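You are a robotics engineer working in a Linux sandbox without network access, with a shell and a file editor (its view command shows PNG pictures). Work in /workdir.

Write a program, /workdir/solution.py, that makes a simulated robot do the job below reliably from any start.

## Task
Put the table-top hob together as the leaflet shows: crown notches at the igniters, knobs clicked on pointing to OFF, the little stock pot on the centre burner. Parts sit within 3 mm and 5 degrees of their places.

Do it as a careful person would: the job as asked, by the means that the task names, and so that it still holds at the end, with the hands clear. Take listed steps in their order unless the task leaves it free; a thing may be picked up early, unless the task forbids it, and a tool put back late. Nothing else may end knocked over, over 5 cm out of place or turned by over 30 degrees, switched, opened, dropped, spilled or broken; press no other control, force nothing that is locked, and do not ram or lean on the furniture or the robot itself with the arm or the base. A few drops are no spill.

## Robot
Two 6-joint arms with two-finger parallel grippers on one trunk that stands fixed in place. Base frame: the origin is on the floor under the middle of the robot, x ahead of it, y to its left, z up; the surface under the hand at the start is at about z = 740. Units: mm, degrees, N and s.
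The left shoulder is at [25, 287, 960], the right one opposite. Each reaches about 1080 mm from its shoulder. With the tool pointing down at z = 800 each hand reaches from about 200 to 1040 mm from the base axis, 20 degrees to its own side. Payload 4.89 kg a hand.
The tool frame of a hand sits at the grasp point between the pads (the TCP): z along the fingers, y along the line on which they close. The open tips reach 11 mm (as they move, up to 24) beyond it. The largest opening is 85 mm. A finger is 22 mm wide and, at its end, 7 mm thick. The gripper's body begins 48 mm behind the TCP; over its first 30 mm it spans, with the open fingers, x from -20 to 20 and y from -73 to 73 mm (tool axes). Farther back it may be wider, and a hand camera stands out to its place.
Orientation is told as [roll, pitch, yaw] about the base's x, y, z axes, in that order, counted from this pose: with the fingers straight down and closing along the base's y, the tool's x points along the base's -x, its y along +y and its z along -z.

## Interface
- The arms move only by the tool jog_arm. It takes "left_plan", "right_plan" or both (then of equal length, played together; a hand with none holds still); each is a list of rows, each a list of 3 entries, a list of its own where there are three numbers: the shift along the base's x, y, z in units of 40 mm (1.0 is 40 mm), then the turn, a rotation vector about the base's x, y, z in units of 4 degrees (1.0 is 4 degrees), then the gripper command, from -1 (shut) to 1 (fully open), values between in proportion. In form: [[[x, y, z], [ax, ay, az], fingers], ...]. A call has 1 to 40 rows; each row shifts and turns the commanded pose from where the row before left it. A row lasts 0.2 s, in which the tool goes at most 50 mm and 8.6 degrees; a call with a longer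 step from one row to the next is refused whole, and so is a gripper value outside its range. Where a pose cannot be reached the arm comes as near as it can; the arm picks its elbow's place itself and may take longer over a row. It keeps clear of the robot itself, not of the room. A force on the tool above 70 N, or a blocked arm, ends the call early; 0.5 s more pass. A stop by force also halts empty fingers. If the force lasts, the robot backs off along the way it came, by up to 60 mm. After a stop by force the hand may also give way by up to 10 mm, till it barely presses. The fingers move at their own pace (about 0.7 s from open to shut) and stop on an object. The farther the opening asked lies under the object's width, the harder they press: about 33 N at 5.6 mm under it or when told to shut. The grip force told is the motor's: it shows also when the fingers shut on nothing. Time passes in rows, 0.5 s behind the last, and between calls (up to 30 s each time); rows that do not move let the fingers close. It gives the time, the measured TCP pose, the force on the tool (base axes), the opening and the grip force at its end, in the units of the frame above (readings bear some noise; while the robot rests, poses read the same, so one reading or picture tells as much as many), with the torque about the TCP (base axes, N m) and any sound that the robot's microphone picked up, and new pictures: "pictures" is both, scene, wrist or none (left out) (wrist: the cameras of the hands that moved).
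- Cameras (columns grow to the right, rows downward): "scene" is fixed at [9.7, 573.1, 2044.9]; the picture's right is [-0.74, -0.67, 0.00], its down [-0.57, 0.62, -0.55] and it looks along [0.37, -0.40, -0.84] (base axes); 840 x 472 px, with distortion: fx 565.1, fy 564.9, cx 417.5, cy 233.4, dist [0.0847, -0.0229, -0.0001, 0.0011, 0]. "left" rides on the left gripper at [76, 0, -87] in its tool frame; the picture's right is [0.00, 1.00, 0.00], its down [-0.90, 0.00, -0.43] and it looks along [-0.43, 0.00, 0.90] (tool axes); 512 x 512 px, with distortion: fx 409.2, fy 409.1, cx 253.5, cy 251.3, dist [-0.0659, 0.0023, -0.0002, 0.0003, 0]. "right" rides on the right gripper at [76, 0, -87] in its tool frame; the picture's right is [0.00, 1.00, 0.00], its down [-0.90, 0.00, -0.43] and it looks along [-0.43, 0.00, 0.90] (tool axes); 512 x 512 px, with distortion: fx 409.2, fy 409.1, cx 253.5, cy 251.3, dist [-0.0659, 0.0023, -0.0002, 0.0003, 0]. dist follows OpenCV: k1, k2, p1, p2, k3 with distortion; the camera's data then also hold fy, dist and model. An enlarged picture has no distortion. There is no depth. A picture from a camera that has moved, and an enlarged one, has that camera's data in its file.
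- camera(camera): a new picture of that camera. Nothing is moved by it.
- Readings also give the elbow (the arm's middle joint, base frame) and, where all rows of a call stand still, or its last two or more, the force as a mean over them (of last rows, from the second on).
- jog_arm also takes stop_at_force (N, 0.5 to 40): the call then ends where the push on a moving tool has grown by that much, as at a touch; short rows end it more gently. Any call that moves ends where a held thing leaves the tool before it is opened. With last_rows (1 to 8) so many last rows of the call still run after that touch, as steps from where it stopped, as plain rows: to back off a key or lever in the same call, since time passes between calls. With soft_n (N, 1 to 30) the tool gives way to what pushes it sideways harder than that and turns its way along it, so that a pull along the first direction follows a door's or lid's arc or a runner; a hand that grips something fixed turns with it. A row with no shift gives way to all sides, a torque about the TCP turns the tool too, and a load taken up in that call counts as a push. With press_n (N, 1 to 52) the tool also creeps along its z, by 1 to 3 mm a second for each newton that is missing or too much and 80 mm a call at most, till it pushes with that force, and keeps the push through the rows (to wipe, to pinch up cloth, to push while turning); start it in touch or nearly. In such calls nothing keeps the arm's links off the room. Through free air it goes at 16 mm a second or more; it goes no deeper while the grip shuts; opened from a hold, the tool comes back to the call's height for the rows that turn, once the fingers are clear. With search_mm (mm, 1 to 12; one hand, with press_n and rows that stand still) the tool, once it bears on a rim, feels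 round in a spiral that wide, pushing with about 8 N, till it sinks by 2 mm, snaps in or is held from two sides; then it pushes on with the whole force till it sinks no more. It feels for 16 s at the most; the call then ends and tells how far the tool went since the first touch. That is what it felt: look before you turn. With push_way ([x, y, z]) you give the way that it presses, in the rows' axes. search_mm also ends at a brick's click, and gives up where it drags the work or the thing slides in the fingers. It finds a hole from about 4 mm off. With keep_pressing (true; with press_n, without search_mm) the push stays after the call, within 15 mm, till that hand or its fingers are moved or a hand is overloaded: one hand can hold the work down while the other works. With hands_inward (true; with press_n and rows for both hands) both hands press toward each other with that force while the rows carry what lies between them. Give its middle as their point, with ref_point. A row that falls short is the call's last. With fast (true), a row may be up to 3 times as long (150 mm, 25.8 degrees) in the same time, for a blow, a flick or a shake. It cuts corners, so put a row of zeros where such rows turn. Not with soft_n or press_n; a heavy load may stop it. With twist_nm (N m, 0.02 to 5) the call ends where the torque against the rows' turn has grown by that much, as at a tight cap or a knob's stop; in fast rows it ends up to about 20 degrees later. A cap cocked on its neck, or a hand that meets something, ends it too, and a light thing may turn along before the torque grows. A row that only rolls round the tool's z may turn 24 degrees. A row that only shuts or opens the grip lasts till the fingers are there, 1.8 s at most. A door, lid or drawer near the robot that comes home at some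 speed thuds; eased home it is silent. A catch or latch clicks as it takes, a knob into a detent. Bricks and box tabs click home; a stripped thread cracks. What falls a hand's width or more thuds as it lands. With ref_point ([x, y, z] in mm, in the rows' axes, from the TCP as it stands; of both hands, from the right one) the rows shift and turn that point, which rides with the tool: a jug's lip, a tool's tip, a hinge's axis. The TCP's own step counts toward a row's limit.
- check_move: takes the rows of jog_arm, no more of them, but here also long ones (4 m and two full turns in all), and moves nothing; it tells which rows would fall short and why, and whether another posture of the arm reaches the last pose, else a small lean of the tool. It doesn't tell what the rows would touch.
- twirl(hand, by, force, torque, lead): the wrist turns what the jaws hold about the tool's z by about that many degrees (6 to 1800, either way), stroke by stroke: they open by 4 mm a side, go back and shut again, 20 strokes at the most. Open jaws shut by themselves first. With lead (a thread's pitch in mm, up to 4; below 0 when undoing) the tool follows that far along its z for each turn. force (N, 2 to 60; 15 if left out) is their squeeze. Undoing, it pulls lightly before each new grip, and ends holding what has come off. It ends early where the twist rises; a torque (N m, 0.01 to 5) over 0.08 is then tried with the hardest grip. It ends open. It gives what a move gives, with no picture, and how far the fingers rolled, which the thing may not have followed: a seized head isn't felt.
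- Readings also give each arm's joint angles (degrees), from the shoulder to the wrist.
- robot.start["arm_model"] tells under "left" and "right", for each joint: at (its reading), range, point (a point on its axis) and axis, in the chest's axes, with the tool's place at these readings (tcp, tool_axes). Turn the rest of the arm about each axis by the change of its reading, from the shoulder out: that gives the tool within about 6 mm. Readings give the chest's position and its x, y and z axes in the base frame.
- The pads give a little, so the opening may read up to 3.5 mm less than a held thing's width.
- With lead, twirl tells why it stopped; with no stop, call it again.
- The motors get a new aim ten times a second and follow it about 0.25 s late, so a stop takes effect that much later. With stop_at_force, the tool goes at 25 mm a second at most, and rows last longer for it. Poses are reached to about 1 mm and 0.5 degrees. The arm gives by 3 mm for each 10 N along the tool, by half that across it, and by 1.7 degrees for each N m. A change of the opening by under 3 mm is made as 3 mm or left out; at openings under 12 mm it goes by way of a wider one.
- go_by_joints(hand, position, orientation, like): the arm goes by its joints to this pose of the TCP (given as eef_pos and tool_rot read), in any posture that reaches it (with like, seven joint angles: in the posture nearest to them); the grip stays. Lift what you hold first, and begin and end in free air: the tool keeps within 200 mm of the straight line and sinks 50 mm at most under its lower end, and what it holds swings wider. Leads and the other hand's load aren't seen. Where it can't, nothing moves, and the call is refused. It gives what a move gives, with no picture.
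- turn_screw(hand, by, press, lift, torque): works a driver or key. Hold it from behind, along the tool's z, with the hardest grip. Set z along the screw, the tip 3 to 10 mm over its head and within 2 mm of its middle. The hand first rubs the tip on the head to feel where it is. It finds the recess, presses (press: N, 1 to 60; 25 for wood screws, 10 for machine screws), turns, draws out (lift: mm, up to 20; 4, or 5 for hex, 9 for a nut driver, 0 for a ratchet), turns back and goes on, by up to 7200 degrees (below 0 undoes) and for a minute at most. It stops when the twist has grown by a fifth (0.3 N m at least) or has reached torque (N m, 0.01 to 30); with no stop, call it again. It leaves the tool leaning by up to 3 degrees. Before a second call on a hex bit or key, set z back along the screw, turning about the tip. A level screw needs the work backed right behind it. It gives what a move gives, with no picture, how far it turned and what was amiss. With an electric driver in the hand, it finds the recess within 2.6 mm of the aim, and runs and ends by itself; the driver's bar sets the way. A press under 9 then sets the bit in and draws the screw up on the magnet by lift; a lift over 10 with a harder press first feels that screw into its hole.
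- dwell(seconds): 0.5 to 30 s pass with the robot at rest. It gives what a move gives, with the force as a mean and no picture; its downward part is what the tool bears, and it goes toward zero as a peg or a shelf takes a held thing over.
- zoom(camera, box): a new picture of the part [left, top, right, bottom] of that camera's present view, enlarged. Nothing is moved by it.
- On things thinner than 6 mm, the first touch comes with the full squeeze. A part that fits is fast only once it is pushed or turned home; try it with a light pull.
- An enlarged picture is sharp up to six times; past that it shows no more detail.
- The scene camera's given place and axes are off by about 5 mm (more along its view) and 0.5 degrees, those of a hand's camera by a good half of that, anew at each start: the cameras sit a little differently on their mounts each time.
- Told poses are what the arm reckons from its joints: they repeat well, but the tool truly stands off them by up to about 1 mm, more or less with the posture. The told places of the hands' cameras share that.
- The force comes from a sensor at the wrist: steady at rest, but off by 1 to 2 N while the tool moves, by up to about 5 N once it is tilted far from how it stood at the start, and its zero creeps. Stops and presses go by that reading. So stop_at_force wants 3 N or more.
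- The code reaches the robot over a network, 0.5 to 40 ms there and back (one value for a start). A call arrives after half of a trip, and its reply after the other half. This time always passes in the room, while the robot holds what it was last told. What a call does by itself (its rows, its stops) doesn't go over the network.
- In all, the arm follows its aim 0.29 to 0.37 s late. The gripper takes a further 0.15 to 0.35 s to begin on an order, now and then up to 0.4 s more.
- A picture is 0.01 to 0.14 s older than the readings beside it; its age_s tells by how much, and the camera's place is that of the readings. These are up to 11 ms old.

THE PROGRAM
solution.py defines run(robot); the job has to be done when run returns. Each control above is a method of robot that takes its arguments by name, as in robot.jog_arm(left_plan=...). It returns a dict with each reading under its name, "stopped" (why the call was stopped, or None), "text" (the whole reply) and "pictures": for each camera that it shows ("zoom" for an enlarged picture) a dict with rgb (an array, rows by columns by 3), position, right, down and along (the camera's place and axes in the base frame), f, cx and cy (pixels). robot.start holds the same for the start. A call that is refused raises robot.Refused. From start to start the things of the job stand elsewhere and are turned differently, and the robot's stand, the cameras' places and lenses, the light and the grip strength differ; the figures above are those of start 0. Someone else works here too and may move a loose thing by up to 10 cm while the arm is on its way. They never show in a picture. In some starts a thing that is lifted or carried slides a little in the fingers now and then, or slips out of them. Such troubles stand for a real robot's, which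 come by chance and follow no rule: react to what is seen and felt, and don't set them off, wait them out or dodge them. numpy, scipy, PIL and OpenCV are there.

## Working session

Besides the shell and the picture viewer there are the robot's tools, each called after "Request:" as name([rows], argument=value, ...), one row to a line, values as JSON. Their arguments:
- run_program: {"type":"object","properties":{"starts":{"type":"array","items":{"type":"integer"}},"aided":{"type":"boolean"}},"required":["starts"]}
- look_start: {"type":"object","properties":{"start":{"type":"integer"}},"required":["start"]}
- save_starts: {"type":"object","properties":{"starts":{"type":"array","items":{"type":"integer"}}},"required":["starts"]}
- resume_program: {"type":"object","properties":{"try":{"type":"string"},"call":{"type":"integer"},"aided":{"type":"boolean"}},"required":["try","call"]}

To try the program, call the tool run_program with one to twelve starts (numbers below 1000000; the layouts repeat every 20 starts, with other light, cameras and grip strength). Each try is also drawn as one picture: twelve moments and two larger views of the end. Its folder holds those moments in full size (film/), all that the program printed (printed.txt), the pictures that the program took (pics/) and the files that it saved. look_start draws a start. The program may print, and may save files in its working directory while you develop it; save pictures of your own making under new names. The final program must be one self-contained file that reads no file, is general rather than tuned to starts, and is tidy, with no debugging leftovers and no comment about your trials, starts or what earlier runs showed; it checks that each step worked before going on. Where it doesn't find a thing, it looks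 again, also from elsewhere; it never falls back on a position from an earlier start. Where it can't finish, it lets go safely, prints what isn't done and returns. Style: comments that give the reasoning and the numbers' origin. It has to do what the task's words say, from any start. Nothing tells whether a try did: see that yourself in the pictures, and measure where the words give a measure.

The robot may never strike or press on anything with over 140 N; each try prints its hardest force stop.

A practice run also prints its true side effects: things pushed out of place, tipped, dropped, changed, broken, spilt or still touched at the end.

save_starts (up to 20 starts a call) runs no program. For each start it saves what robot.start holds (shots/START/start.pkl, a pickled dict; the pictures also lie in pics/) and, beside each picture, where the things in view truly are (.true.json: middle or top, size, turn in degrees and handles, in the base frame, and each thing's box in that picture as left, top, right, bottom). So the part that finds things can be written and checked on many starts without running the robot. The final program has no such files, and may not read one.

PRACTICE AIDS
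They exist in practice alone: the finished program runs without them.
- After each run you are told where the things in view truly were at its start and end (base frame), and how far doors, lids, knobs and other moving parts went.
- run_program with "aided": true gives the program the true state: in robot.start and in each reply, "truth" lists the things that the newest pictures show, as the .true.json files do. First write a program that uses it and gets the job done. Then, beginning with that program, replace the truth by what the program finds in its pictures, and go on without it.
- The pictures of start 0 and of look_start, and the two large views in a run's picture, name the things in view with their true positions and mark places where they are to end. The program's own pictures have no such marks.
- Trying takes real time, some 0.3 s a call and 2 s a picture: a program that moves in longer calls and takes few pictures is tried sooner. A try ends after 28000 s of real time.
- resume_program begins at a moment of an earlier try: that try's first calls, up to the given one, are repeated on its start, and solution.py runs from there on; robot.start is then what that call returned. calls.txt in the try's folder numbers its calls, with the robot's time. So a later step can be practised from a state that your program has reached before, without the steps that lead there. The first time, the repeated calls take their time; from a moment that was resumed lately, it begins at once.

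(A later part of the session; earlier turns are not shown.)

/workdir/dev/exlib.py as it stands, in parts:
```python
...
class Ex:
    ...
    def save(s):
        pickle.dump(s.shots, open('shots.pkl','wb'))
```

View /workdir/pics/m.png

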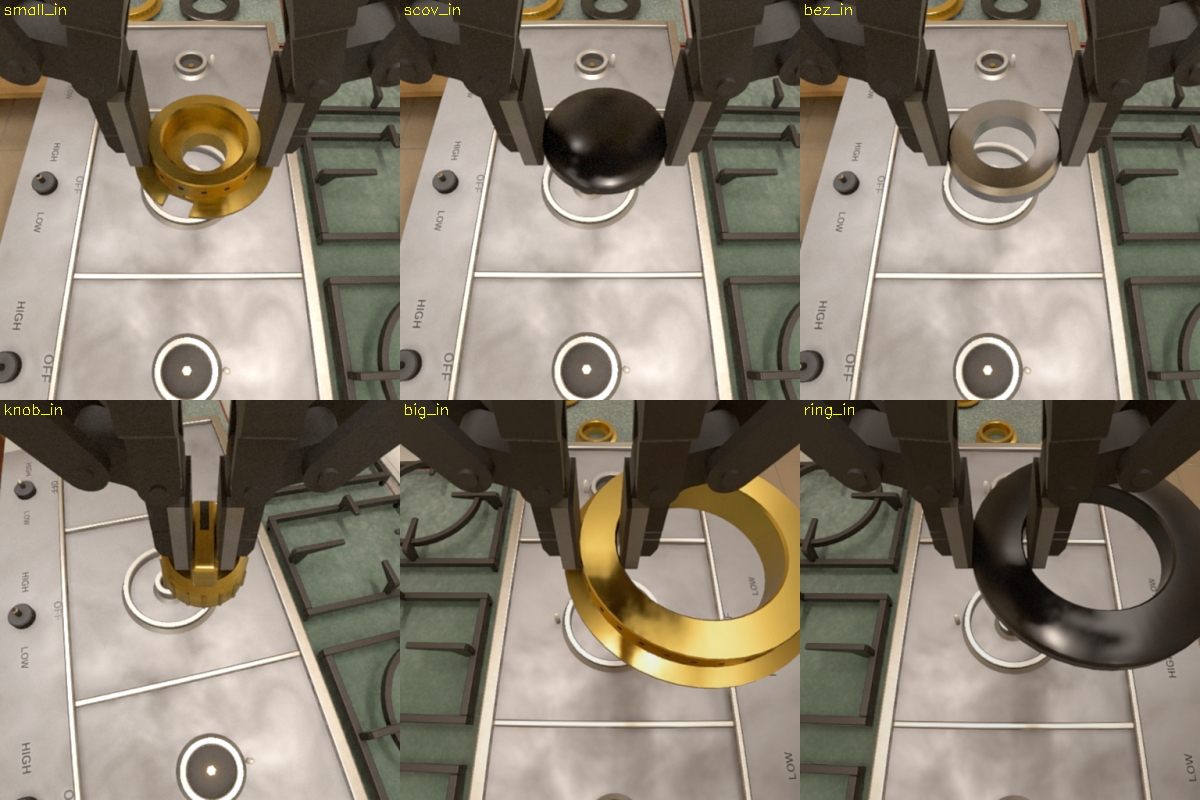

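```bash
cd /workdir; mkdir -p src; cat > src/a_geom.py <<'EOF'
import itertools

import cv2
import numpy as np
from scipy.spatial.transform import Rotation

# ---------------------------------------------------------------- poses (4 x 4 matrices)


def pose(at=(0, 0, 0), yaw=0.0, pitch=0.0, roll=0.0):
    out = np.eye(4)
    out[:3, :3] = Rotation.from_euler("xyz", [roll, pitch, yaw], degrees=True).as_matrix()
    out[:3, 3] = at
    return out


def nudge(change):
    """The pose for a shift (mm) and a rotation vector (degrees), six numbers in all."""
    out = np.eye(4)
    out[:3, :3] = Rotation.from_rotvec(change[3:], degrees=True).as_matrix()
    out[:3, 3] = change[:3]
    return out


def shifted(where, by):
    """The pose moved along the base's axes."""
    return pose(by) @ where


def inverse(where):
    return np.linalg.inv(where)


def apply(where, points):
    return np.asarray(points, float) @ where[:3, :3].T + where[:3, 3]


def turn_between(start, end):
    return Rotation.from_matrix(end[:3, :3] @ start[:3, :3].T).as_rotvec(degrees=True)


def yaw_of(where):
    return np.degrees(np.arctan2(where[1, 0] - where[0, 1], where[0, 0] + where[1, 1]))


def tilt_of(where):
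    return np.degrees(np.arccos(np.clip(where[2, 2], -1, 1)))


def wrap(angle, period=360.0):
    return (angle + period / 2) % period - period / 2


def apart(a, b):
    """Level distance between two poses."""
    return float(np.hypot(*(a[:2, 3] - b[:2, 3])))


def grid(*axes):
    return np.stack(np.meshgrid(*axes, indexing="ij"), -1).reshape(-1, len(axes)).astype(float)


def span(reach, step):
    """Values from -reach to reach with zero among them."""
    count = int(round(reach / step))
    return np.arange(-count, count + 1) * step


# ---------------------------------------------------------------- shapes


class Shape:
    """A rigid thing as a camera sees it: points on its sharp edges, and solids that hide them."""

    def __init__(self):
        self.points = np.zeros((0, 3))
        self.tangents = np.zeros((0, 3))
        self.solids = []  # (function that tells which points lie inside, top height)

    def edge(self, points, tangents):
        self.points = np.vstack([self.points, points])
        self.tangents = np.vstack([self.tangents, np.broadcast_to(tangents, np.shape(points))])
        return self

    def line(self, start, end, step=3.0):
        start, way = np.array(start, float), np.subtract(end, start)
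        length = np.linalg.norm(way)
        count = max(2, int(length / step))
        return self.edge(start + np.outer((np.arange(count) + 0.5) / count, way), way / length)

    def circle(self, radius, z, at=(0, 0), gap=0.0):
        """A level circle, left open by gap mm to either side of the +x direction."""
        count = int(np.clip(4 * radius, 32, 140))
        angle = (np.arange(count) + 0.5) * 2 * np.pi / count
        angle = angle[(np.cos(angle) < 0) | (radius * np.abs(np.sin(angle)) >= gap)]
        cos, sin, zero = np.cos(angle), np.sin(angle), 0 * angle
        return self.edge(np.c_[at[0] + radius * cos, at[1] + radius * sin, z + zero],
                         np.c_[-sin, cos, zero])

    def lathe(self, outline, at=(0, 0), notch=0.0):
        """A turned solid with this (radius, height) outline; notch cuts a slot toward +x."""
        outline = np.array(outline, float)
        mask = np.zeros(np.ceil(outline.max(0)[::-1] * 5).astype(int) + 2, np.uint8)
        cv2.fillPoly(mask, [np.round(outline * 5).astype(np.int32)], 1)
        mask = cv2.erode(mask, np.ones((3, 3), np.uint8))

        def inside(points):
            x, y = points[..., 0] - at[0], points[..., 1] - at[1]
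            row = np.clip(np.round(points[..., 2] * 5), -1, mask.shape[0] - 1).astype(int)
            col = np.minimum(np.round(np.hypot(x, y) * 5), mask.shape[1] - 1).astype(int)
            return (mask[row, col] > 0) & ~((x > 0) & (np.abs(y) < notch))

        self.solids.append((inside, outline[:, 1].max()))
        return self

    def block(self, corner, other):
        low, high = np.minimum(corner, other) + 0.2, np.maximum(corner, other) - 0.2
        self.solids.append((lambda p: ((p > low) & (p < high)).all(-1), high[2]))
        return self

    def add(self, other, where=np.eye(4), edges=True):
        """Takes in another shape that stands upright at the given pose."""
        if edges:
            self.edge(apply(where, other.points), other.tangents @ where[:3, :3].T)
        back = inverse(where)
        for inside, top in other.solids:
            self.solids.append((lambda p, test=inside: test(apply(back, p)), top + where[2, 3]))
        return self

    def seen_from(self, eye):
        """Which edge points have a free line of sight to the eye (given in the shape's frame)."""
        ways = eye - self.points
        ways /= np.linalg.norm(ways, axis=1, keepdims=True)
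        rise = max((top for _, top in self.solids), default=0.0) - self.points[:, 2].min()
        steps = np.arange(0.6, 1.0 + rise / max(np.median(ways[:, 2]), 0.4), 0.8)
        rays = self.points[:, None] + ways[:, None] * steps[:, None]
        free = np.ones(len(ways), bool)
        for inside, _ in self.solids:
            free[free] = ~inside(rays[free]).any(1)
        return free
EOF
cat > src/c_vision.py <<'EOF'


# ---------------------------------------------------------------- seeing


class View:
    """An enlarged (so undistorted) picture, with the camera's corrected pose."""

    def __init__(self, picture, mount, blocked=None):
        self.rgb = picture["rgb"].astype(np.float32)
        self.size = np.array(self.rgb.shape[1::-1])
        self.f, self.centre = picture["f"], np.array([picture["cx"], picture["cy"]])
        self.told = np.eye(4)
        axes = np.column_stack([picture[key] for key in ("right", "down", "along")])
        self.told[:3, :3] = Rotation.from_matrix(axes).as_matrix()
        self.told[:3, 3] = picture["position"]
        self.pose = self.told @ mount
        self.smooth = cv2.GaussianBlur(self.rgb, (0, 0), 0.9)
        self.blocked = np.zeros(self.rgb.shape[:2], np.uint8) if blocked is None else blocked

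    def project(self, points, camera=None):
        local = apply(inverse(self.pose if camera is None else camera), points)
        return self.f * local[..., :2] / np.maximum(local[..., 2:], 1.0) + self.centre

    def scale(self, point):
        """Pixels per mm at that point."""
        return self.f / max(apply(inverse(self.pose), point)[2], 1.0)

    def cover(self, points):
        """Marks the outline of these points as hidden, with 3 pixels to spare."""
        hull = cv2.convexHull(np.clip(self.project(points), -9999, 9999).astype(np.int32))
        cv2.fillConvexPoly(self.blocked, hull, 1)
        cv2.polylines(self.blocked, [hull], True, 1, 7)

    def shows(self, pixels):
        inside = ((pixels > 3) & (pixels < self.size - 4)).all(-1)
        col, row = np.moveaxis(np.where(inside[..., None], pixels, 0).astype(int), -1, 0)
        return inside & (self.blocked[row, col] == 0)

    def sample(self, pixels):
        return cv2.remap(self.smooth, pixels.astype(np.float32), None, cv2.INTER_LINEAR,
                         borderMode=cv2.BORDER_REPLICATE)

    def edges_of(self, shape, where):
        """The shape's edge points that this picture shows: their indices, pixels and normals."""
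        pixels = self.project(apply(where, shape.points))
        keep = self.shows(pixels) & shape.seen_from(apply(inverse(where), self.pose[:3, 3]))
        way = self.project(apply(where, shape.points + 0.1 * shape.tangents)) - pixels
        normals = way[:, ::-1] * [1, -1] / (np.linalg.norm(way, axis=1, keepdims=True) + 1e-9)
        return np.flatnonzero(keep), pixels[keep], normals[keep]

    def crossings(self, pixels, normals, reach):
        """Edges met along each normal within reach pixels: offsets and strengths (0 to 1)."""
        offsets = span(reach + 2, 1.0)
        strip = self.sample(pixels[:, None] + normals[:, None] * offsets[:, None])
        slope = np.linalg.norm(strip[:, 2:] - strip[:, :-2], axis=2) / 2
        before, at, after = slope[:, :-2], slope[:, 1:-1], slope[:, 2:]
        peak = (at > before) & (at >= after)
        fine = 0.5 * (before - after) / np.minimum(before - 2 * at + after, -1e-6)
        # Contrast counts against the brightness there, so that black on dark felt is an edge too.
        contrast = at / (strip[:, 2:-2].mean(2) + 40)
        return offsets[2:-2] + np.clip(fine, -0.5, 0.5), peak * contrast**2 / (contrast**2 + 0.05**2)

    def edge_maps(self, blur, spread):
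        """For each of 8 directions, how strong an edge of that direction lies within spread pixels."""
        image = np.log(cv2.GaussianBlur(self.rgb, (0, 0), blur) + 25)
        dx = cv2.Sobel(image, cv2.CV_32F, 1, 0) * (blur / 8)
        dy = cv2.Sobel(image, cv2.CV_32F, 0, 1) * (blur / 8)
        cos2, sin2 = (dx * dx - dy * dy).sum(2), (2 * dx * dy).sum(2)
        power = np.hypot(cos2, sin2) + 1e-9
        strength = (self.blocked == 0) / (power + 0.035**2)
        disc = cv2.getStructuringElement(cv2.MORPH_ELLIPSE, (2 * int(spread) + 1,) * 2)
        maps = []
        for angle in np.arange(8) * np.pi / 4:
            match = np.maximum(cos2 * np.cos(angle) + sin2 * np.sin(angle), 0) / power
            maps.append(cv2.dilate((match**3 * power * strength).astype(np.float32), disc))
        return np.array(maps)


def scan(shape, view, poses, shifts, step, most=120):
    """Edge match (0 to 1) of the shape for each of the poses with each of the shifts."""
    scale = view.scale(poses[0][:3, 3])
    maps = view.edge_maps(max(0.9, 0.25 * step * scale), 0.55 * step * scale)
    to_camera = inverse(view.pose)
    moves = (shifts @ to_camera[:3, :3].T).astype(np.float32)
    scores = np.zeros((len(poses), len(shifts)), np.float32)
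    for score, where in zip(scores, poses):
        seen = np.flatnonzero(shape.seen_from(apply(inverse(where), view.pose[:3, 3])))
        seen = seen[np.linspace(0, len(seen) - 1, min(most, len(seen))).astype(int)]
        points = apply(where, shape.points[seen])
        way = view.project(points + shape.tangents[seen] @ where[:3, :3].T) - view.project(points)
        bins = np.round(np.arctan2(-way[:, 0], way[:, 1]) * 8 / np.pi).astype(int) % 8
        shown = np.zeros(len(shifts), np.float32)
        for point, direction in zip(apply(to_camera, points).astype(np.float32), bins):
            local = moves + point
            pixels = local[:, :2] * (view.f / local[:, 2:]) + (view.centre + 0.5).astype(np.float32)
            col, row = np.clip(pixels, 0, view.size - 1).astype(np.int32).T
            free = (col > 0) & (row > 0) & (col < view.size[0] - 1) & (row < view.size[1] - 1)
            free &= view.blocked[row, col] == 0
            score += maps[direction, row, col] * free
            shown += free
        # What is out of sight doesn't count against a place, as long as half of the shape shows.
        score /= np.maximum(shown, 0.5 * len(seen))
    return scores


def fit(shape, where, views, loose, reach=1.5):
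    """Pulls the shape's edges onto those in the pictures.

    loose tells how far the pose may give along and about the shape's own axes (mm, degrees), and
    reach how far off its edges may be at first. Returns the pose and the share of edges found.
    """
    start, change, support = where, np.zeros(6), 0.0
    hold = np.diag(1 / np.square(np.maximum(loose, 1e-4)))
    for widths in ((1.0, 0.7, 0.5, 0.35), (0.35, 0.25, 0.15, 0.1, 0.0, 0.0, 0.0)):
        base, sights = change.copy(), []
        for view in views:
            index, pixels, normals = view.edges_of(shape, where)
            if len(index) < 12:
                continue
            pixel_reach = reach * view.scale(where[:3, 3])
            moved = [view.project(apply(start @ nudge(base + 0.01 * axis), shape.points[index]))
                     for axis in np.eye(6)]
            slopes = ((np.array(moved) - pixels) * normals).sum(2).T / 0.01
            found = view.crossings(pixels, normals, 2 * widths[0] * pixel_reach + 3)
            sights.append((slopes, pixel_reach, *found))
        if not sights:
            return start, 0.0
        for width in widths:
            matrix, pull, hits = hold.copy(), -hold @ change, []
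            for slopes, pixel_reach, offsets, strengths in sights:
                sigma = max(width * pixel_reach, 0.8)
                misses = offsets - (slopes @ (change - base))[:, None]
                weights = strengths * np.exp(-0.5 * (misses / sigma) ** 2)
                hits.append((strengths * (np.abs(misses) < 1.3)).max(1))
                # The 0.15 lets an edge that isn't there count as missing.
                weights /= (weights.sum(1, keepdims=True) + 0.15) * sigma**2
                matrix += slopes.T @ (weights.sum(1)[:, None] * slopes)
                pull += slopes.T @ (weights * misses).sum(1)
            change = change + np.linalg.solve(matrix, pull)
            support = float(np.concatenate(hits).mean())
        where = start @ nudge(change)
    return where, support
EOF
cat > dev/dv.py <<'EOF'
import sys,glob,pickle,os,json
exec(''.join(open(f).read() for f in sorted(glob.glob('/workdir/src/*.py'))))
from scipy.optimize import least_squares
np.set_printoptions(precision=2,suppress=True,linewidth=160)
def shots(run): return pickle.load(open(glob.glob(f'/workdir/runs/{run:03d}_*/shots.pkl')[0],'rb'))
def draw(view, items, k=1, gamma=0.7):
    im=(255*(view.rgb/255)**gamma).astype(np.uint8)[...,::-1].copy()
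    im=cv2.resize(im,None,fx=k,fy=k,interpolation=cv2.INTER_CUBIC)
    im[cv2.resize(view.blocked,None,fx=k,fy=k,interpolation=cv2.INTER_NEAREST)>0]//=2
    for shape,where in items:
        i,p,n=view.edges_of(shape,where)
        if not len(i): continue
        o,s=view.crossings(p,n,3); hit=(s*(np.abs(o)<1.3)).max(1)
        for q,h in zip(p,hit):
            cv2.circle(im,tuple(np.round(((q+.5)*k-.5)*8).astype(int)),8,(0,255,0) if h>.4 else (255,0,255),-1,cv2.LINE_AA,3)
    return im
def tile(ims,cols,name,size=None):
    if size: ims=[cv2.resize(i,None,fx=size/max(i.shape[:2]),fy=size/max(i.shape[:2]),interpolation=cv2.INTER_AREA) for i in ims]
    H=max(i.shape[0] for i in ims);W=max(i.shape[1] for i in ims)
    ims=[cv2.copyMakeBorder(i,0,H-i.shape[0],0,W-i.shape[1],0) for i in ims]
    while len(ims)%cols: ims.append(ims[0]*0)
    cv2.imwrite(name,np.vstack([np.hstack(ims[i:i+cols]) for i in range(0,len(ims),cols)]))
def locate(shape,where,view,r=6,zs=(0,),step=0.7):
    sh=grid(span(r,step),span(r,step),zs); sc=scan(shape,view,[where],sh,step)[0]
    return shifted(where,sh[sc.argmax()])
def bundle(build, x0, prior, groups, sig=(3,2,1.5,1,1,0.8)):
    """build(x)-> list per view of (view, shape, where, camera pose)"""
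    x=np.array(x0,float)
    for s in sig:
        obs=[]
        for v,sh,w,cam in build(x):
            v.pose=cam
            i,p,n=v.edges_of(sh,w); o,st=v.crossings(p,n,3*s+1)
            wt=st*np.exp(-.5*(o/s)**2); wt/=wt.sum(1,keepdims=True)+.15
            obs.append((i,p,n,(wt*o).sum(1)/(wt.sum(1)+1e-9),np.sqrt(wt.sum(1))))
        def res(x):
            r=[(((v.project(apply(w,sh.points[i]),cam)-p)*n).sum(1)-o)*wt for (v,sh,w,cam),(i,p,n,o,wt) in zip(build(x),obs)]
            return np.concatenate(r+[(x-x0)/prior])
        r0=res(x); J=np.array([(res(x+1e-3*e)-r0)/1e-3 for e in np.eye(len(x))]).T
        x=x-np.linalg.lstsq(J,r0,rcond=None)[0]
    return x, np.sqrt(np.mean(res(x)**2)), np.sqrt(np.diag(np.linalg.inv(J.T@J)))
EOF
cat > dev/m1.py <<'EOF'
exec(open('/workdir/dev/dv.py').read())
S3,S4,S5=shots(3),shots(4),shots(5)
# rectified side views of parts with mm grid are measured by silhouettes
S6=shots(6)
for nm,W in (('small',56),('med',63),('scov',48),('mcov',58),('bez',44),('knob',36),('inner',33),('icov',38),('big',111),('ring',100)):
    p=S6[nm+'_side']; print(nm,p['f'],p['position'],p['rgb'].shape)
# hob: rectify top view
v=View(S3['hob_top'],np.eye(4))
def rect(v,z,x0,x1,y0,y1,k):
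    g=grid(np.arange(x1,x0,-1/k),np.arange(y1,y0,-1/k),[z]); n=len(np.arange(x1,x0,-1/k))
    return v.sample(v.project(g).reshape(n,-1,2))
for nm in ('hob_c0','hob_l0','hob_kc0'):
    v=View(S3[nm],np.eye(4)); P={'hob_c0':[595,20],'hob_l0':[595,185],'hob_kc0':[450,20]}[nm]
    ring=Shape().circle({'hob_c0':44.6,'hob_l0':19,'hob_kc0':12}[nm],0)
    w=locate(ring,pose(P+[812]),v); w,s=fit(ring,w,[v],[5,5,0,0,0,0])
    r=np.arange(0,55,.05); a=np.linspace(0,6.28,200)
    pts=w[:3,3]+np.stack([np.outer(np.cos(a),r),np.outer(np.sin(a),r),np.zeros((200,len(r)))],-1)
    prof=np.median(v.sample(v.project(pts)).mean(2),0); d=np.abs(np.gradient(prof))
    print(nm,w[:3,3],v.pose[:3,3],[(round(r[i],2),round(d[i],1)) for i in range(4,len(r)-4) if d[i]==d[i-4:i+5].max() and d[i]>.5])
EOF
python3 dev/m1.py 2>&1 | sed 's/np.float[0-9]*//g'
```

```text
small 2403.1 [599.6 269.3 977.3] (512, 512, 3)
med 2201.8 [599.6 269.1 978.4] (512, 512, 3)
scov 2403.1 [598.7 269.2 978.6] (512, 512, 3)
mcov 2403.1 [599.1 269.6 980.4] (512, 512, 3)
bez 2403.1 [598.6 269.7 978.4] (512, 512, 3)
knob 2405.5 [598.5 269.6 975.3] (512, 512, 3)
inner 2488.2 [ 599.4 -269.6  976.6] (512, 512, 3)
icov 2490.7 [ 599.  -269.9  978. ] (512, 512, 3)
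big 1354.0 [ 557.5 -269.9  976.2] (512, 512, 3)
ring 1362.5 [ 558.8 -270.3  976.4] (512, 512, 3)
hob_c0 [588.5   24.36 812.  ] [ 593.9   20.4 1034.2] [((1.2), (3.4)), ((5.75), (0.8)), ((8.6), (2.4)), ((9.7), (11.7)), ((11.0), (8.0)), ((11.45), (8.0)), ((12.2), (2.9)), ((12.65), (1.8)), ((12.95), (2.6)), ((13.35), (6.8)), ((13.65), (11.9)), ((14.1), (13.1)), ((14.75), (0.8)), ((15.05), (0.7)), ((17.9), (2.6)), ((18.45), (0.5)), ((37.0), (0.6)), ((37.4), (0.8)), ((37.85), (4.2)), ((38.3), (3.4)), ((38.55), (1.6)), ((39.75), (0.7)), ((40.3), (0.8)), ((40.6), (1.0)), ((40.85), (1.2)), ((41.25), (8.6)), ((42.2), (7.7)), ((42.45), (5.9)), ((43.1), (3.4)), ((43.55), (2.0)), ((43.8), (5.1)), ((44.15), (5.7)), ((44.55), (7.5)), ((45.25), (7.3)), ((47.2), (0.8)), ((47.55), (0.6)), ((49.0), (1.6)), ((49.3), (1.2)), ((49.55), (1.5)), ((50.1), (0.8)), ((50.55), (3.2))]
hob_l0 [591.68 188.45 812.  ] [ 593.8  186.  1034.7] [((13.45), (3.8)), ((13.9), (2.9)), ((14.55), (18.3)), ((15.2), (18.1)), ((15.9), (0.9)), ((16.85), (1.3)), ((17.15), (0.7)), ((18.65), (6.3)), ((19.1), (11.1)), ((19.7), (0.5)), ((20.05), (0.5)), ((20.9), (3.6)), ((21.65), (2.3)), ((22.65), (0.7)), ((22.9), (0.5)), ((23.3), (1.8)), ((24.0), (0.5)), ((25.4), (1.2)), ((25.65), (1.3)), ((25.95), (0.9)), ((26.2), (1.4))]
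hob_kc0 [442.83  21.22 812.  ] [ 449.   20. 1035.] [((2.05), (19.5)), ((2.95), (2.6)), ((10.85), (5.1)), ((11.95), (12.1)), ((12.8), (1.0)), ((13.15), (0.8)), ((13.5), (0.7)), ((13.9), (0.5)), ((14.2), (0.6))]
```

```bash
cd /workdir; cat > dev/m1.py <<'EOF'
exec(open('/workdir/dev/dv.py').read())
from scipy.optimize import minimize
S3,S4,S5,S6=shots(3),shots(4),shots(5),shots(6)
def prof(v,c,R,st=.05):
    r=np.arange(0,R,st); a=np.linspace(0,6.28,120)
    pts=np.array(c)+np.stack([np.outer(np.cos(a),r),np.outer(np.sin(a),r),np.zeros((120,len(r)))],-1)
    im=v.sample(v.project(pts)); return r,np.linalg.norm(np.gradient(im,axis=1),axis=2).mean(0)
for nm,P,R in (('hob_c0',[590,21,812],55),('hob_l0',[590,186,812],28),('hob_kc0',[444,21,810],16),('big0',[474,399,768],58),('ring0',[610,395,760],53),('inner0',[705,437,768],19),('small0',[668,-424,768],31),('med0',[610,-313,768],34),('bez0',[523,-291,757],24),('mcov0',[507,-533,751],31)):
    v=View(S3[nm],np.eye(4))
    g=grid(span(7,.5),span(7,.5),[0]); sc=[(prof(v,P+s,R,.25)[1]**2).sum() for s in g]; c=P+g[np.argmax(sc)]
    o=minimize(lambda x:-(prof(v,c+[x[0],x[1],0],R,.1)[1]**2).sum(),[0,0],method='Nelder-Mead',options=dict(initial_simplex=[[0,0],[.3,0],[0,.3]],xatol=.01)).x; c=c+[o[0],o[1],0]
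    r,d=prof(v,c,R)
    print(nm,c,v.pose[:3,3],' '.join(f'{r[i]:.2f}({d[i]:.0f})' for i in range(6,len(r)-6) if d[i]==d[i-6:i+7].max() and d[i]>1.5*np.median(d)))
EOF
python3 dev/m1.py 2>&1
```

```text
hob_c0 [587.6   21.13 812.  ] [ 593.9   20.4 1034.2] 3.20(19) 6.05(0) 6.65(0) 7.25(0) 9.20(5) 10.25(21) 14.50(21) 17.35(10) 37.30(1) 38.55(6) 40.15(1) 41.35(19) 45.50(19) 47.25(8)
hob_l0 [587.64 188.2  812.  ] [ 593.8  186.  1034.7] 3.20(27) 11.15(0) 12.70(1) 14.00(9) 15.10(37) 19.25(35) 22.20(11) 23.65(0) 27.45(0)
hob_kc0 [442.5   21.25 810.  ] [ 449.   20. 1035.] 2.10(32) 3.15(7) 10.95(5) 11.90(10)
big0 [478.52 398.85 768.  ] [477.5 398.2 987.1] 31.45(1) 33.95(5) 35.10(13) 48.75(11) 53.65(10) 57.65(0)
ring0 [614.16 394.97 760.  ] [648.3 393.2 989.1] 27.40(1) 30.20(2) 31.15(10) 33.15(1) 36.40(1) 41.90(0) 51.15(4)
inner0 [711.12 437.   768.  ] [743.4 435.  992.5] 4.25(54) 9.80(13) 10.60(20) 13.35(7) 15.30(10) 16.45(5) 17.95(8)
small0 [ 668.1  -424.04  768.  ] [ 667.1 -423.9  989.1] 9.20(38) 15.00(7) 15.60(12) 16.25(10) 17.25(33) 21.95(31) 28.20(24) 29.20(1)
med0 [ 610.16 -312.87  768.  ] [ 609.5 -312.9  989. ] 14.05(34) 19.80(6) 20.45(11) 21.30(10) 22.35(30) 27.05(29) 31.55(18)
bez0 [ 522.95 -291.04  757.  ] [ 528.4 -290.3  985.9] 12.65(55) 21.45(47) 23.25(3)
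mcov0 [ 507.44 -533.88  751.  ] [ 505.7 -533.9  977.4] 0.65(1) 7.25(1) 8.00(1) 28.20(1) 29.45(19)
```

```bash
cd /workdir; cat > dev/m2.py <<'EOF'
exec(open('/workdir/dev/dv.py').read())
S3,S4,S5=shots(3),shots(4),shots(5)
def cup(s,at,ro,ri,h,base=4,cone=3):
    s.lathe([(ri-1,0),(ro+base,0),(ro,cone),(ro,h),(ri,h),(ri-1,h-1)],at)
    for r,z in ((ro+base,0),(ro,cone),(ro,h),(ri,h),(ri-1,h-1)):
        n=60; a=np.arange(n)*2*np.pi/n
        s.edge(np.c_[at[0]+r*np.cos(a),at[1]+r*np.sin(a),z+0*a],np.c_[-np.sin(a),np.cos(a),0*a])
def circ(s,at,r,z,n=40):
    a=np.arange(n)*2*np.pi/n
    s.edge(np.c_[at[0]+r*np.cos(a),at[1]+r*np.sin(a),z+0*a],np.c_[-np.sin(a),np.cos(a),0*a])
D=dict(oro=45.5,ori=41.3,oh=12,iro=14,iri=10,ih=18,sro=19.2,sri=15.1,sh=12,mro=24.2,mri=20.1,mh=12,base=4,cone=3,ys=167,xk=-145,yk=167,cr=12,ct=11,ch=10,sh2=22,sr=2)
def hob(d):
    s=Shape()
    cup(s,(0,0),d['oro'],d['ori'],d['oh'],d['base'],d['cone']);cup(s,(0,0),d['iro'],d['iri'],d['ih'],d['base'],d['cone'])
    cup(s,(0,d['ys']),d['sro'],d['sri'],d['sh'],d['base'],d['cone']);cup(s,(0,-d['ys']),d['mro'],d['mri'],d['mh'],d['base'],d['cone'])
    for y in (-1,0,1):
        at=(d['xk'],y*d['yk'])
        s.lathe([(0,0),(12,0),(12,9),(11,10),(3,10),(3,20.5),(2,22),(0,22)],at)
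        circ(s,at,d['cr'],0);circ(s,at,d['cr'],d['ch']-1);circ(s,at,d['ct'],d['ch']);circ(s,at,d['sr'],d['sh2'],16)
    return s
H=pose((588,20,800)); sh=hob(D); mounts={}
for hand in ('left','right'):
    vs=[View(S5[f'cal_{hand}{i}'],np.eye(4)) for i in range(8)]
    ws=[]
    for v in vs:
        w=locate(sh,H,v,8,(-3,0,3),.8); w,s=fit(sh,w,[v],[5,5,5,1,1,1]); ws.append(w); print(hand,w[:3,3],round(s,2))
    pts=np.array([[0,0,12],[0,40,12],[40,0,12],[-145,0,10],[0,-40,12.]])
    def res(x):
        return np.concatenate([(v.project(apply(H@nudge(x[6:]),pts),v.told@nudge(x[:6]))-v.project(apply(w,pts))).ravel() for v,w in zip(vs,ws)]+[x[:6]/[5,5,5,1,1,1]])
    o=least_squares(res,np.zeros(12)); print(o.x,np.std(o.fun)); mounts[hand]=o.x
names=list(D)
for hand in ('left','right'):
    vs=[View(S5[f'cal_{hand}{i}'],np.eye(4)) for i in range(8)]
    if hand=='left': vs+=[View(S3[k],np.eye(4)) for k in S3 if k.startswith('hob')]
    else: vs+=[View(S4[k],np.eye(4)) for k in ('r0','r1')]
    n=len(vs)
    # each view gets a small own shift (kinematic error)
    sh0=[]
    for v in vs:
        v.pose=v.told@nudge(mounts[hand][:6]); W=H@nudge(mounts[hand][6:])
        w=locate(sh,W,v,2,(0,),.25); w,s=fit(sh,w,[v],[1,1,.5,0,0,0],.7); sh0+=list((inverse(W)@w)[:3,3])
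    x0=np.r_[mounts[hand],[D[k] for k in names],np.zeros(3*n)]
    def build(x):
        s=hob(dict(zip(names,x[12:]))); e=x[12+len(names):].reshape(-1,3)
        return [(v,s,H@nudge(x[6:12])@pose(e[i]),v.told@nudge(x[:6])) for i,v in enumerate(vs)]
    prior=np.r_[[5]*12,[1]*len(names),[.1]*3*n]
    xs=x0.copy(); xs[12+len(names):]=sh0
    def b2(x): return build(x)
    x,rms,sd=bundle(lambda y:build(y+(xs-x0)*0),x0,prior,None,sig=(5,4,3,2,1.5,1,1,.8))
    print(hand,'mount',x[:6],'hob',x[6:12],'rms',rms); print({k:round(float(a),2) for k,a in zip(names,x[12:])}); print(x[12+len(names):].reshape(-1,3).T)
    np.save(f'/workdir/dev/mount0_{hand}.npy',x[:12])
    if hand=='left':
        B=build(x); ims=[]
        for i in (1,3,9,10,12,13):
            v,s,w,c=B[i]; v.pose=c; ims.append(draw(v,[(s,w)]))
        tile(ims,3,'/workdir/pics/m.png',440)
EOF
time python3 dev/m2.py 2>&1
```

```text
left [586.96  21.33 800.58] 0.73
left [588.91  21.47 798.68] 0.66
left [586.31  20.73 799.68] 0.68
left [586.74  19.95 799.16] 0.64
left [585.57  20.24 801.03] 0.63
left [587.76  21.21 800.41] 0.64
left [588.32  19.36 799.35] 0.71
left [587.99  21.4  802.36] 0.74
[-0.37 -0.97  0.77 -0.21 -0.13 -0.   -0.67  0.28  0.26  0.08  0.62  0.03] 0.36086306114506256
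right [587.5   20.19 803.58] 0.75
right [587.52  20.14 801.71] 0.67
right [587.05  20.69 803.13] 0.69
right [587.37  21.09 802.42] 0.65
right [586.02  21.45 803.54] 0.64
right [586.45  18.81 803.93] 0.63
right [588.1   20.82 802.2 ] 0.71
right [587.27  19.94 805.81] 0.73
[ 1.95 -0.04  2.95  0.05 -0.26 -0.02 -0.62  0.56  1.13  0.03  0.59 -0.09] 0.356514911721415
left mount [-0.32 -1.25  1.06 -0.28 -0.14  0.  ] hob [-0.52  0.25  2.93  0.03  0.06  0.01] rms 0.4265853012113801
{'oro': 45.06, 'ori': 41.05, 'oh': 9.97, 'iro': 14.04, 'iri': 9.98, 'ih': 15.05, 'sro': 19.05, 'sri': 14.94, 'sh': 10.11, 'mro': 24.01, 'mri': 19.86, 'mh': 10.06, 'base': 3.94, 'cone': 3.16, 'ys': 167.08, 'xk': -145.01, 'yk': 167.14, 'cr': 11.94, 'ct': 11.0, 'ch': 8.71, 'sh2': 21.16, 'sr': 2.0}
[[-0.03 -0.08 -0.1   0.23 -0.25 -0.14 -0.04  0.    0.1   0.02  0.09  0.06  0.06 -0.18  0.04  0.2   0.03]
 [-0.06  0.05 -0.11 -0.03  0.12 -0.    0.05 -0.03 -0.11  0.01  0.08  0.01 -0.06 -0.03 -0.07  0.12  0.07]
 [ 0.03 -0.05 -0.05 -0.07  0.01 -0.03  0.02 -0.04  0.04 -0.11 -0.   -0.02  0.14 -0.    0.08 -0.01  0.07]]
right mount [ 1.48 -0.46  3.62 -0.06 -0.19 -0.13] hob [-0.54  0.65  3.8   0.02  0.06  0.04] rms 0.4859512129378295
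{'oro': 44.99, 'ori': 41.23, 'oh': 9.92, 'iro': 14.03, 'iri': 10.05, 'ih': 15.05, 'sro': 19.0, 'sri': 14.73, 'sh': 9.96, 'mro': 24.03, 'mri': 19.92, 'mh': 10.08, 'base': 3.92, 'cone': 3.18, 'ys': 166.91, 'xk': -144.96, 'yk': 167.0, 'cr': 11.92, 'ct': 11.0, 'ch': 8.46, 'sh2': 20.41, 'sr': 2.12}
[[ 0.08 -0.06  0.08  0.01 -0.01 -0.04  0.1  -0.19 -0.03  0.06]
 [ 0.   -0.09 -0.04  0.19 -0.1   0.03 -0.06  0.02  0.02  0.04]
 [ 0.   -0.07  0.02  0.    0.06  0.04 -0.02 -0.12  0.11 -0.03]]
real	0m11.925s
user	0m12.741s
sys	0m0.736s
```

```bash
cd /workdir; cat > dev/m3.py <<'EOF'
exec(open('/workdir/dev/dv.py').read())
S3,S4,S5,S6=shots(3),shots(4),shots(5),shots(6)
M={h:np.load(f'/workdir/dev/mount0_{h}.npy') for h in ('left','right')}
def V(p): return View(p,nudge(M[p['hand']][:6]))
H=pose((588,20,800))@nudge(M['left'][6:]); H=pose(H[:3,3])
def plane(v,W,o,eu,ev,ur,vr,k,tick=5):
    """rectify onto plane; u to the right, v up"""
    us=np.arange(ur[0],ur[1],1/k); vs=np.arange(vr[1],vr[0],-1/k)
    P=np.array(o,float)+us[None,:,None]*np.array(eu,float)+vs[:,None,None]*np.array(ev,float)
    v.smooth=v.rgb; im=v.sample(v.project(apply(W,P))); im=(255*(im/255)**.6).astype(np.uint8)[...,::-1].copy(); ov=im.copy()
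    for t in np.arange(np.ceil(ur[0]/tick)*tick,ur[1],tick):
        c=int(round((t-ur[0])*k)); cv2.line(ov,(c,0),(c,9999),(255,255,0),1); cv2.putText(im,f'{t:.0f}',(c+1,len(vs)-3),0,.33,(0,0,255),1)
    for t in np.arange(np.ceil(vr[0]/tick)*tick,vr[1],tick):
        c=int(round((vr[1]-t)*k)); cv2.line(ov,(0,c),(9999,c),(255,255,0),1); cv2.putText(im,f'{t:.0f}',(1,c-2),0,.33,(0,0,255),1)
    return cv2.addWeighted(im,.8,ov,.2,0)
if __name__=='__main__':
    Hr=pose((pose((588,20,800))@nudge(M['right'][6:]))[:3,3])
    ims=[plane(V(S3['hob_kc1']),H,(-145,0,0),(0,-1,0),(0,0,1),(-20,20),(-8,27),11),
     plane(V(S4['r0']),Hr,(0,-167,0),(1,0,0),(0,0,1),(5,45),(-8,27),11),
     plane(V(S3['hob_l1']),H,(25,167,0),(0,-1,0),(0,0,1),(-20,20),(-8,27),11),
     plane(V(S3['hob_c1']),H,(52,0,0),(0,-1,0),(0,0,1),(-20,20),(-8,27),11)]
    tile(ims,4,'/workdir/pics/m.png')
    # rails: 1-D edge positions from several views, triangulated
    def line_fit(name,pt,dirn,views):
        pass
    ims=[]
    for z in (0,5):
      for key,S in (('wide_left0',S5),('wide_left3',S5)):
        pass
    v=V(S3['hob_top'])
    G=pose((825,217,749)); G2=pose((825,-155,749))
    ims=[plane(V(S4['g0']),G,(0,0,45),(0,-1,0),(1,0,0),(-80,80),(-105,105),3.6,10),plane(V(S4['g0']),G,(0,0,20),(0,-1,0),(1,0,0),(-80,80),(-105,105),3.6,10),plane(V(S4['c0']),G2,(0,0,45),(0,-1,0),(1,0,0),(-95,95),(-105,105),3.6,10)]
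    a=np.hstack(ims)
    b=plane(V(S4['g2']),G,(0,3.5,0),(1,0,0),(0,0,1),(-110,110),(0,50),4,10)
    c=plane(V(S4['g2']),G,(0,70,0),(1,0,0),(0,0,1),(-110,110),(-5,45),4,10)
    d=plane(V(S4['c1']),G2,(-3.5,0,0),(0,-1,0),(0,0,1),(-110,110),(0,50),4,10)
    e=plane(V(S4['g1']),G,(-3.5,0,0),(0,-1,0),(0,0,1),(-110,110),(0,50),4,10)
    bb=np.vstack([np.hstack([b,c]),np.hstack([d,e])]); m=cv2.imread('/workdir/pics/m.png')
    W=max(a.shape[1],bb.shape[1],m.shape[1]); pad=lambda i:cv2.copyMakeBorder(i,0,0,0,W-i.shape[1],0)
    cv2.imwrite('/workdir/pics/m.png',np.vstack([pad(m),pad(a),pad(bb)]))
EOF
time python3 dev/m3.py 2>&1
```

```text
real	0m1.274s
user	0m0.956s
sys	0m0.302s
```

View /workdir/pics/m.png

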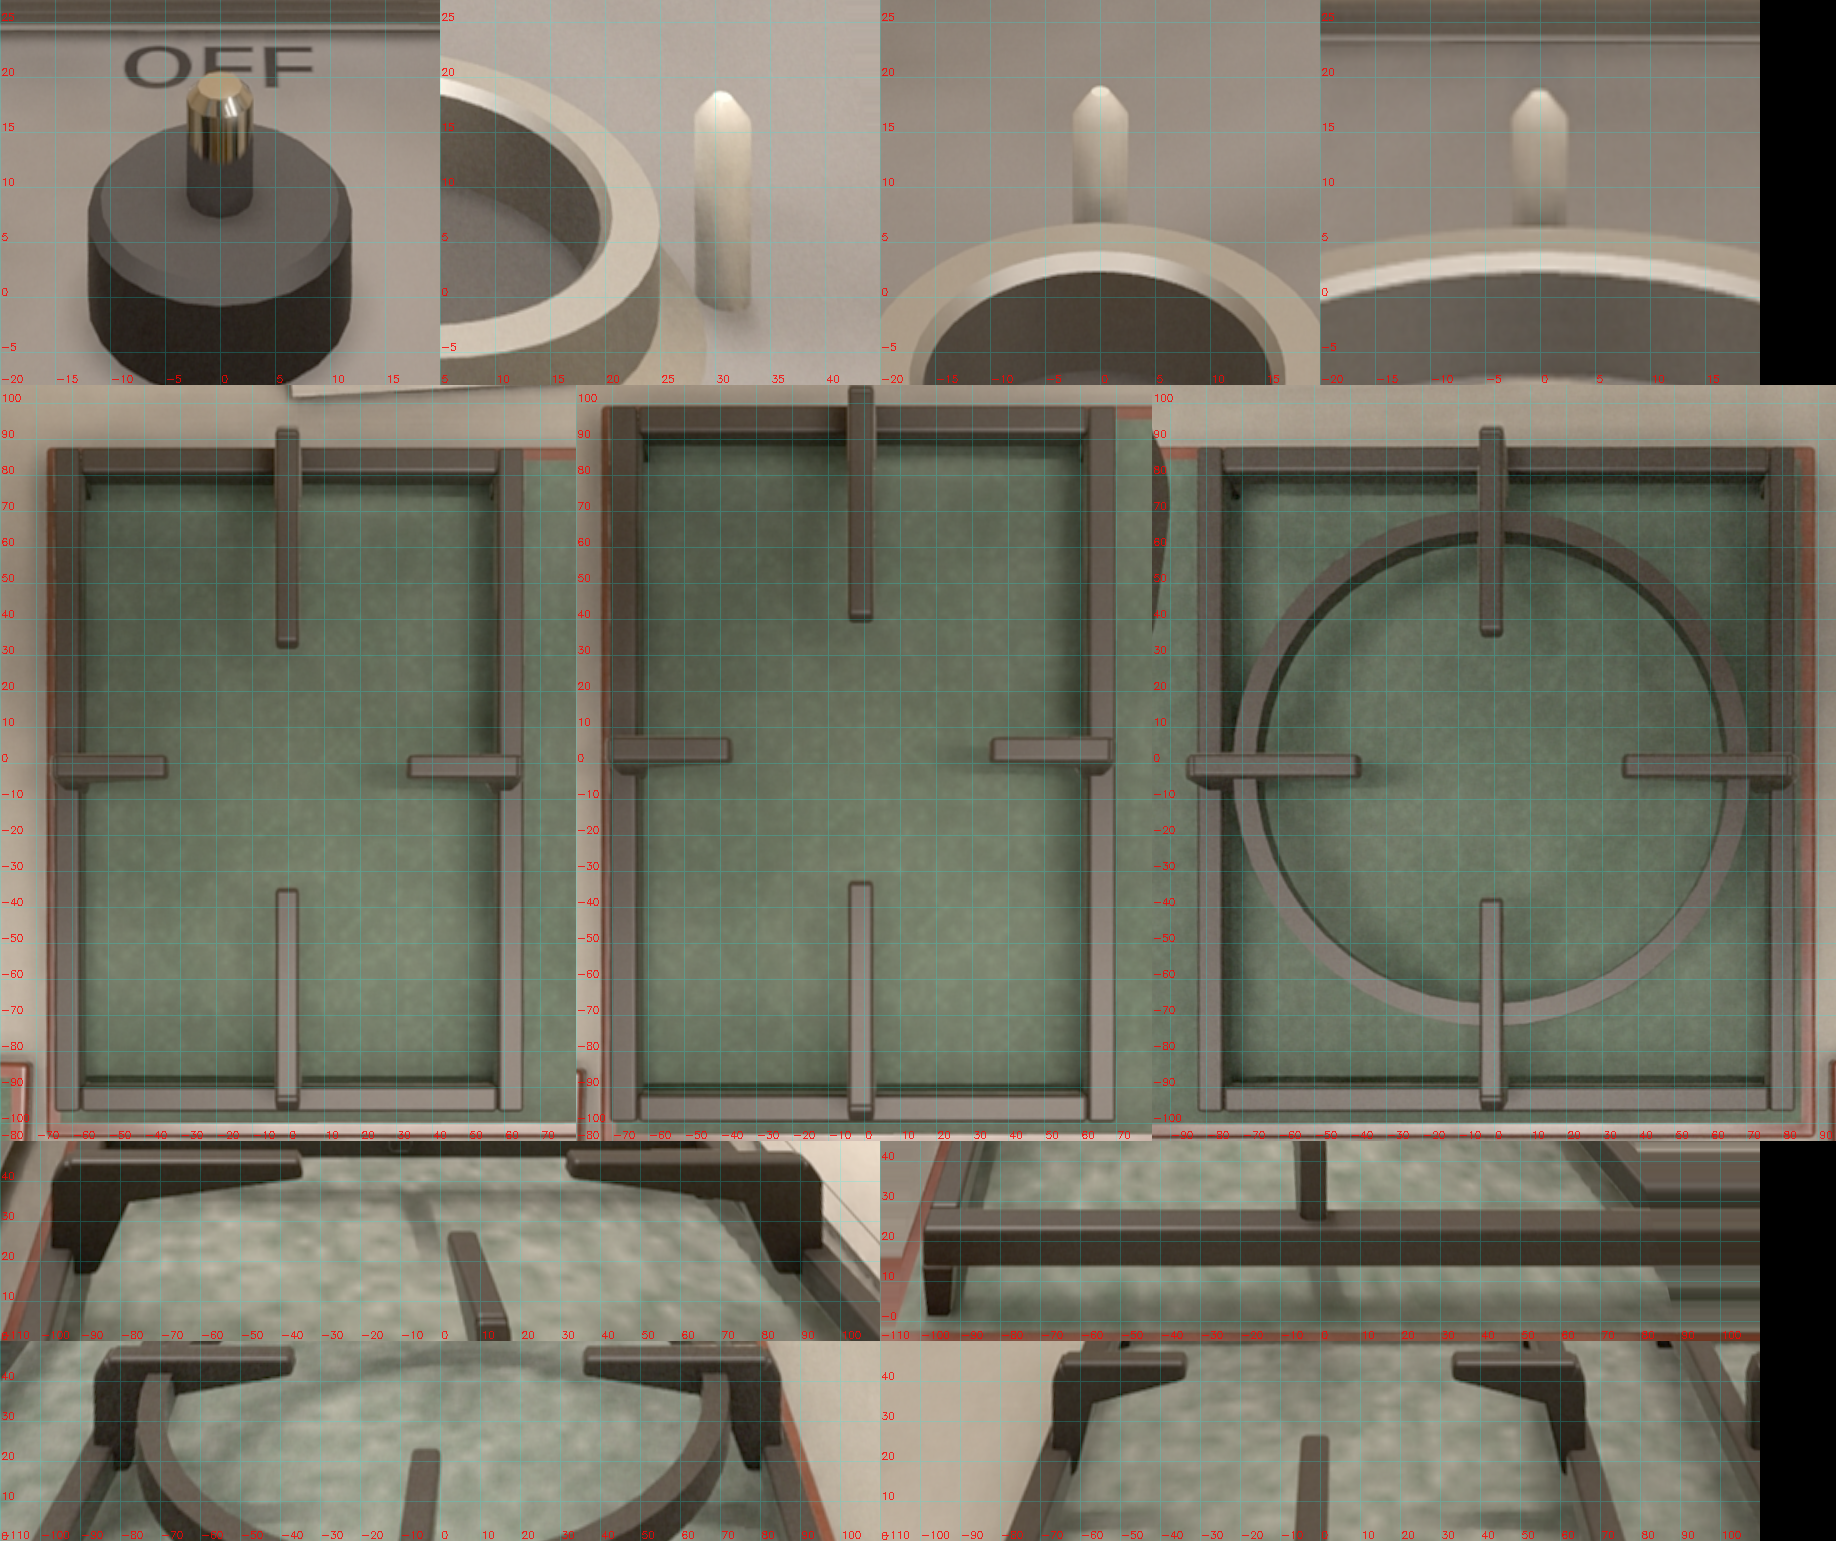

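```bash
cd /workdir; cat > dev/m4.py <<'EOF'
__name__='x'
exec(open('/workdir/dev/m3.py').read())
def circ(s,r,z,n=80,at=(0,0)):
    a=np.arange(n)*2*np.pi/n
    s.edge(np.c_[at[0]+r*np.cos(a),at[1]+r*np.sin(a),z+0*a],np.c_[-np.sin(a),np.cos(a),0*a])
P={
'small':((668,-424,749),[(9.5,0,1),(12,0,0),(13,1,0),(13,6,0),(28,6,1),(28,8,1),(21.5,9,1),(21.5,19,1),(17,19,1),(16,18,1),(16,12,0),(9.5,12,1)]),
'med':((610,-313,749),[(14.5,0,1),(17,0,0),(18,1,0),(18,6,0),(31.5,6,1),(31.5,8,1),(26.5,9,1),(26.5,19,1),(22,19,1),(21,18,1),(21,12,0),(14.5,12,1)]),
'big':((479,398,749),[(34,0,1),(38,0,0),(39,1,0),(39,6,0),(55.5,6,1),(55.5,8,1),(48.5,9,1),(48.5,19,1),(35,19,1),(34,18,1)]),
'inner':((710,436,749),[(4.5,0,0),(7,0,0),(8,1,0),(8,6,0),(16.5,6,1),(16.5,19,1),(12,19,1),(11,18,1),(11,12,0),(4.5,12,1)]),
'ring':((615,394,749),[(30,0,1),(33,0,0),(33,6,0),(50,6,1),(50,10.5,1),(30,11,1)]),
'mcov':((507,-533,740),[(0,0,0),(20,0,0),(20,6,0),(29,6,1),(29,10.5,1),(15,11.6,0),(0,12,0)]),
'icov':((865,373,740),[(0,0,0),(10,0,0),(10,6,0),(19,6,1),(19,10.5,1),(10,11.6,0),(0,12,0)]),
'bez':((523,-291,749),[(13,0,1),(22,0,1),(22,6.5,1),(20.5,8,1),(12.5,8,1)]),
}
ims=[]
for nm,(at,pr) in P.items():
    pr=np.array(pr,float); e=pr[:,2]>0
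    def mk(x):
        q=pr[:,:2].copy(); q[e]=x.reshape(-1,2); s=Shape().lathe(np.maximum(q,0))
        for r,z in q[e]: circ(s,r,z)
        return s
    vs=[V(S3[nm+k]) for k in '01']; s=mk(pr[e,:2].ravel()); W=pose(at)
    W=locate(s,W,vs[0],3,(0,),.25); W,sup=fit(s,W,vs,[2,2,.05,0,0,0],.6)
    x0=np.r_[np.zeros(9),pr[e,:2].ravel()]
    def build(x):
        s=mk(x[9:]); return [(v,s,W@pose(x[:3])@pose(x[3+3*i:6+3*i]),v.pose) for i,v in enumerate(vs)]
    x,rms,sd=bundle(build,x0,np.r_[1,1,.02,[.05]*6,[1]*(len(x0)-9)],None,sig=(3,3,2,2,1.5,1,1,.8))
    print(nm,(W@pose(x[:3]))[:3,3],x[3:9],round(rms,2),' '.join(f'({r:.2f},{z:.2f})' for r,z in x[9:].reshape(-1,2)))
    v,s,w,c=build(x)[1]; ims.append(draw(v,[(s,w)]))
tile(ims,4,'/workdir/pics/m.png',420)
# side silhouettes: widths and heights in mm, scaled by camera distance
for nm in ('small','med','scov','mcov','bez','knob','inner','icov','big','ring'):
    p=S6[nm+'_side']; v=V(p); sg=1 if p['hand']=='right' else -1
    d=abs(sg*60-v.pose[1,3]); k=v.f/d
    g=v.smooth; out=[]
    print(nm,'px/mm',round(k,2))
EOF
time python3 dev/m4.py 2>&1
```

```text
small [ 667.88 -423.31  749.18] [-0.01  0.02  0.    0.01 -0.02  0.01] 0.31 (10.32,0.96) (28.74,6.65) (28.97,8.93) (21.88,10.08) (21.97,19.44) (16.91,19.96) (15.94,18.89) (9.31,11.86)
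med [ 609.91 -312.14  749.86] [ 0.01  0.02 -0.02 -0.01 -0.02  0.02] 0.29 (14.98,-0.06) (31.77,5.34) (32.49,8.08) (26.95,9.33) (26.48,19.13) (21.90,19.14) (20.90,18.19) (14.21,11.72)
big [478.42 397.97 749.08] [ 0.02 -0.01 -0.04 -0.02  0.01  0.03] 0.31 (33.98,0.23) (55.43,5.16) (56.06,8.00) (48.98,9.22) (48.80,18.59) (34.93,19.07) (33.97,17.93)
inner [709.63 436.22 749.12] [ 0.   -0.03  0.   -0.    0.03 -0.01] 0.4 (16.93,5.80) (16.51,19.01) (11.96,19.02) (10.95,18.02) (4.39,10.38)
ring [614.21 394.08 748.86] [-0.01 -0.    0.02  0.01  0.   -0.01] 0.28 (30.00,0.50) (50.72,6.01) (50.96,10.85) (30.00,10.77)
mcov [ 507.18 -533.14  740.06] [ 0.    0.01 -0.01 -0.   -0.01  0.02] 0.26 (28.69,6.72) (28.91,11.52)
icov [864.59 373.59 740.14] [ 0.01  0.23 -0.03 -0.01 -0.24  0.03] 0.62 (18.69,5.85) (18.97,10.62)
bez [ 522.74 -290.28  749.17] [-0.   -0.02 -0.01  0.    0.03  0.02] 0.33 (13.21,0.60) (22.66,0.71) (22.11,6.09) (20.98,8.95) (12.41,8.94)
small px/mm 7.32
med px/mm 6.71
scov px/mm 7.32
mcov px/mm 7.31
bez px/mm 7.31
knob px/mm 7.32
inner px/mm 7.63
icov px/mm 7.63
big px/mm 4.15
ring px/mm 4.17
real	0m4.559s
user	0m5.217s
sys	0m0.347s
```

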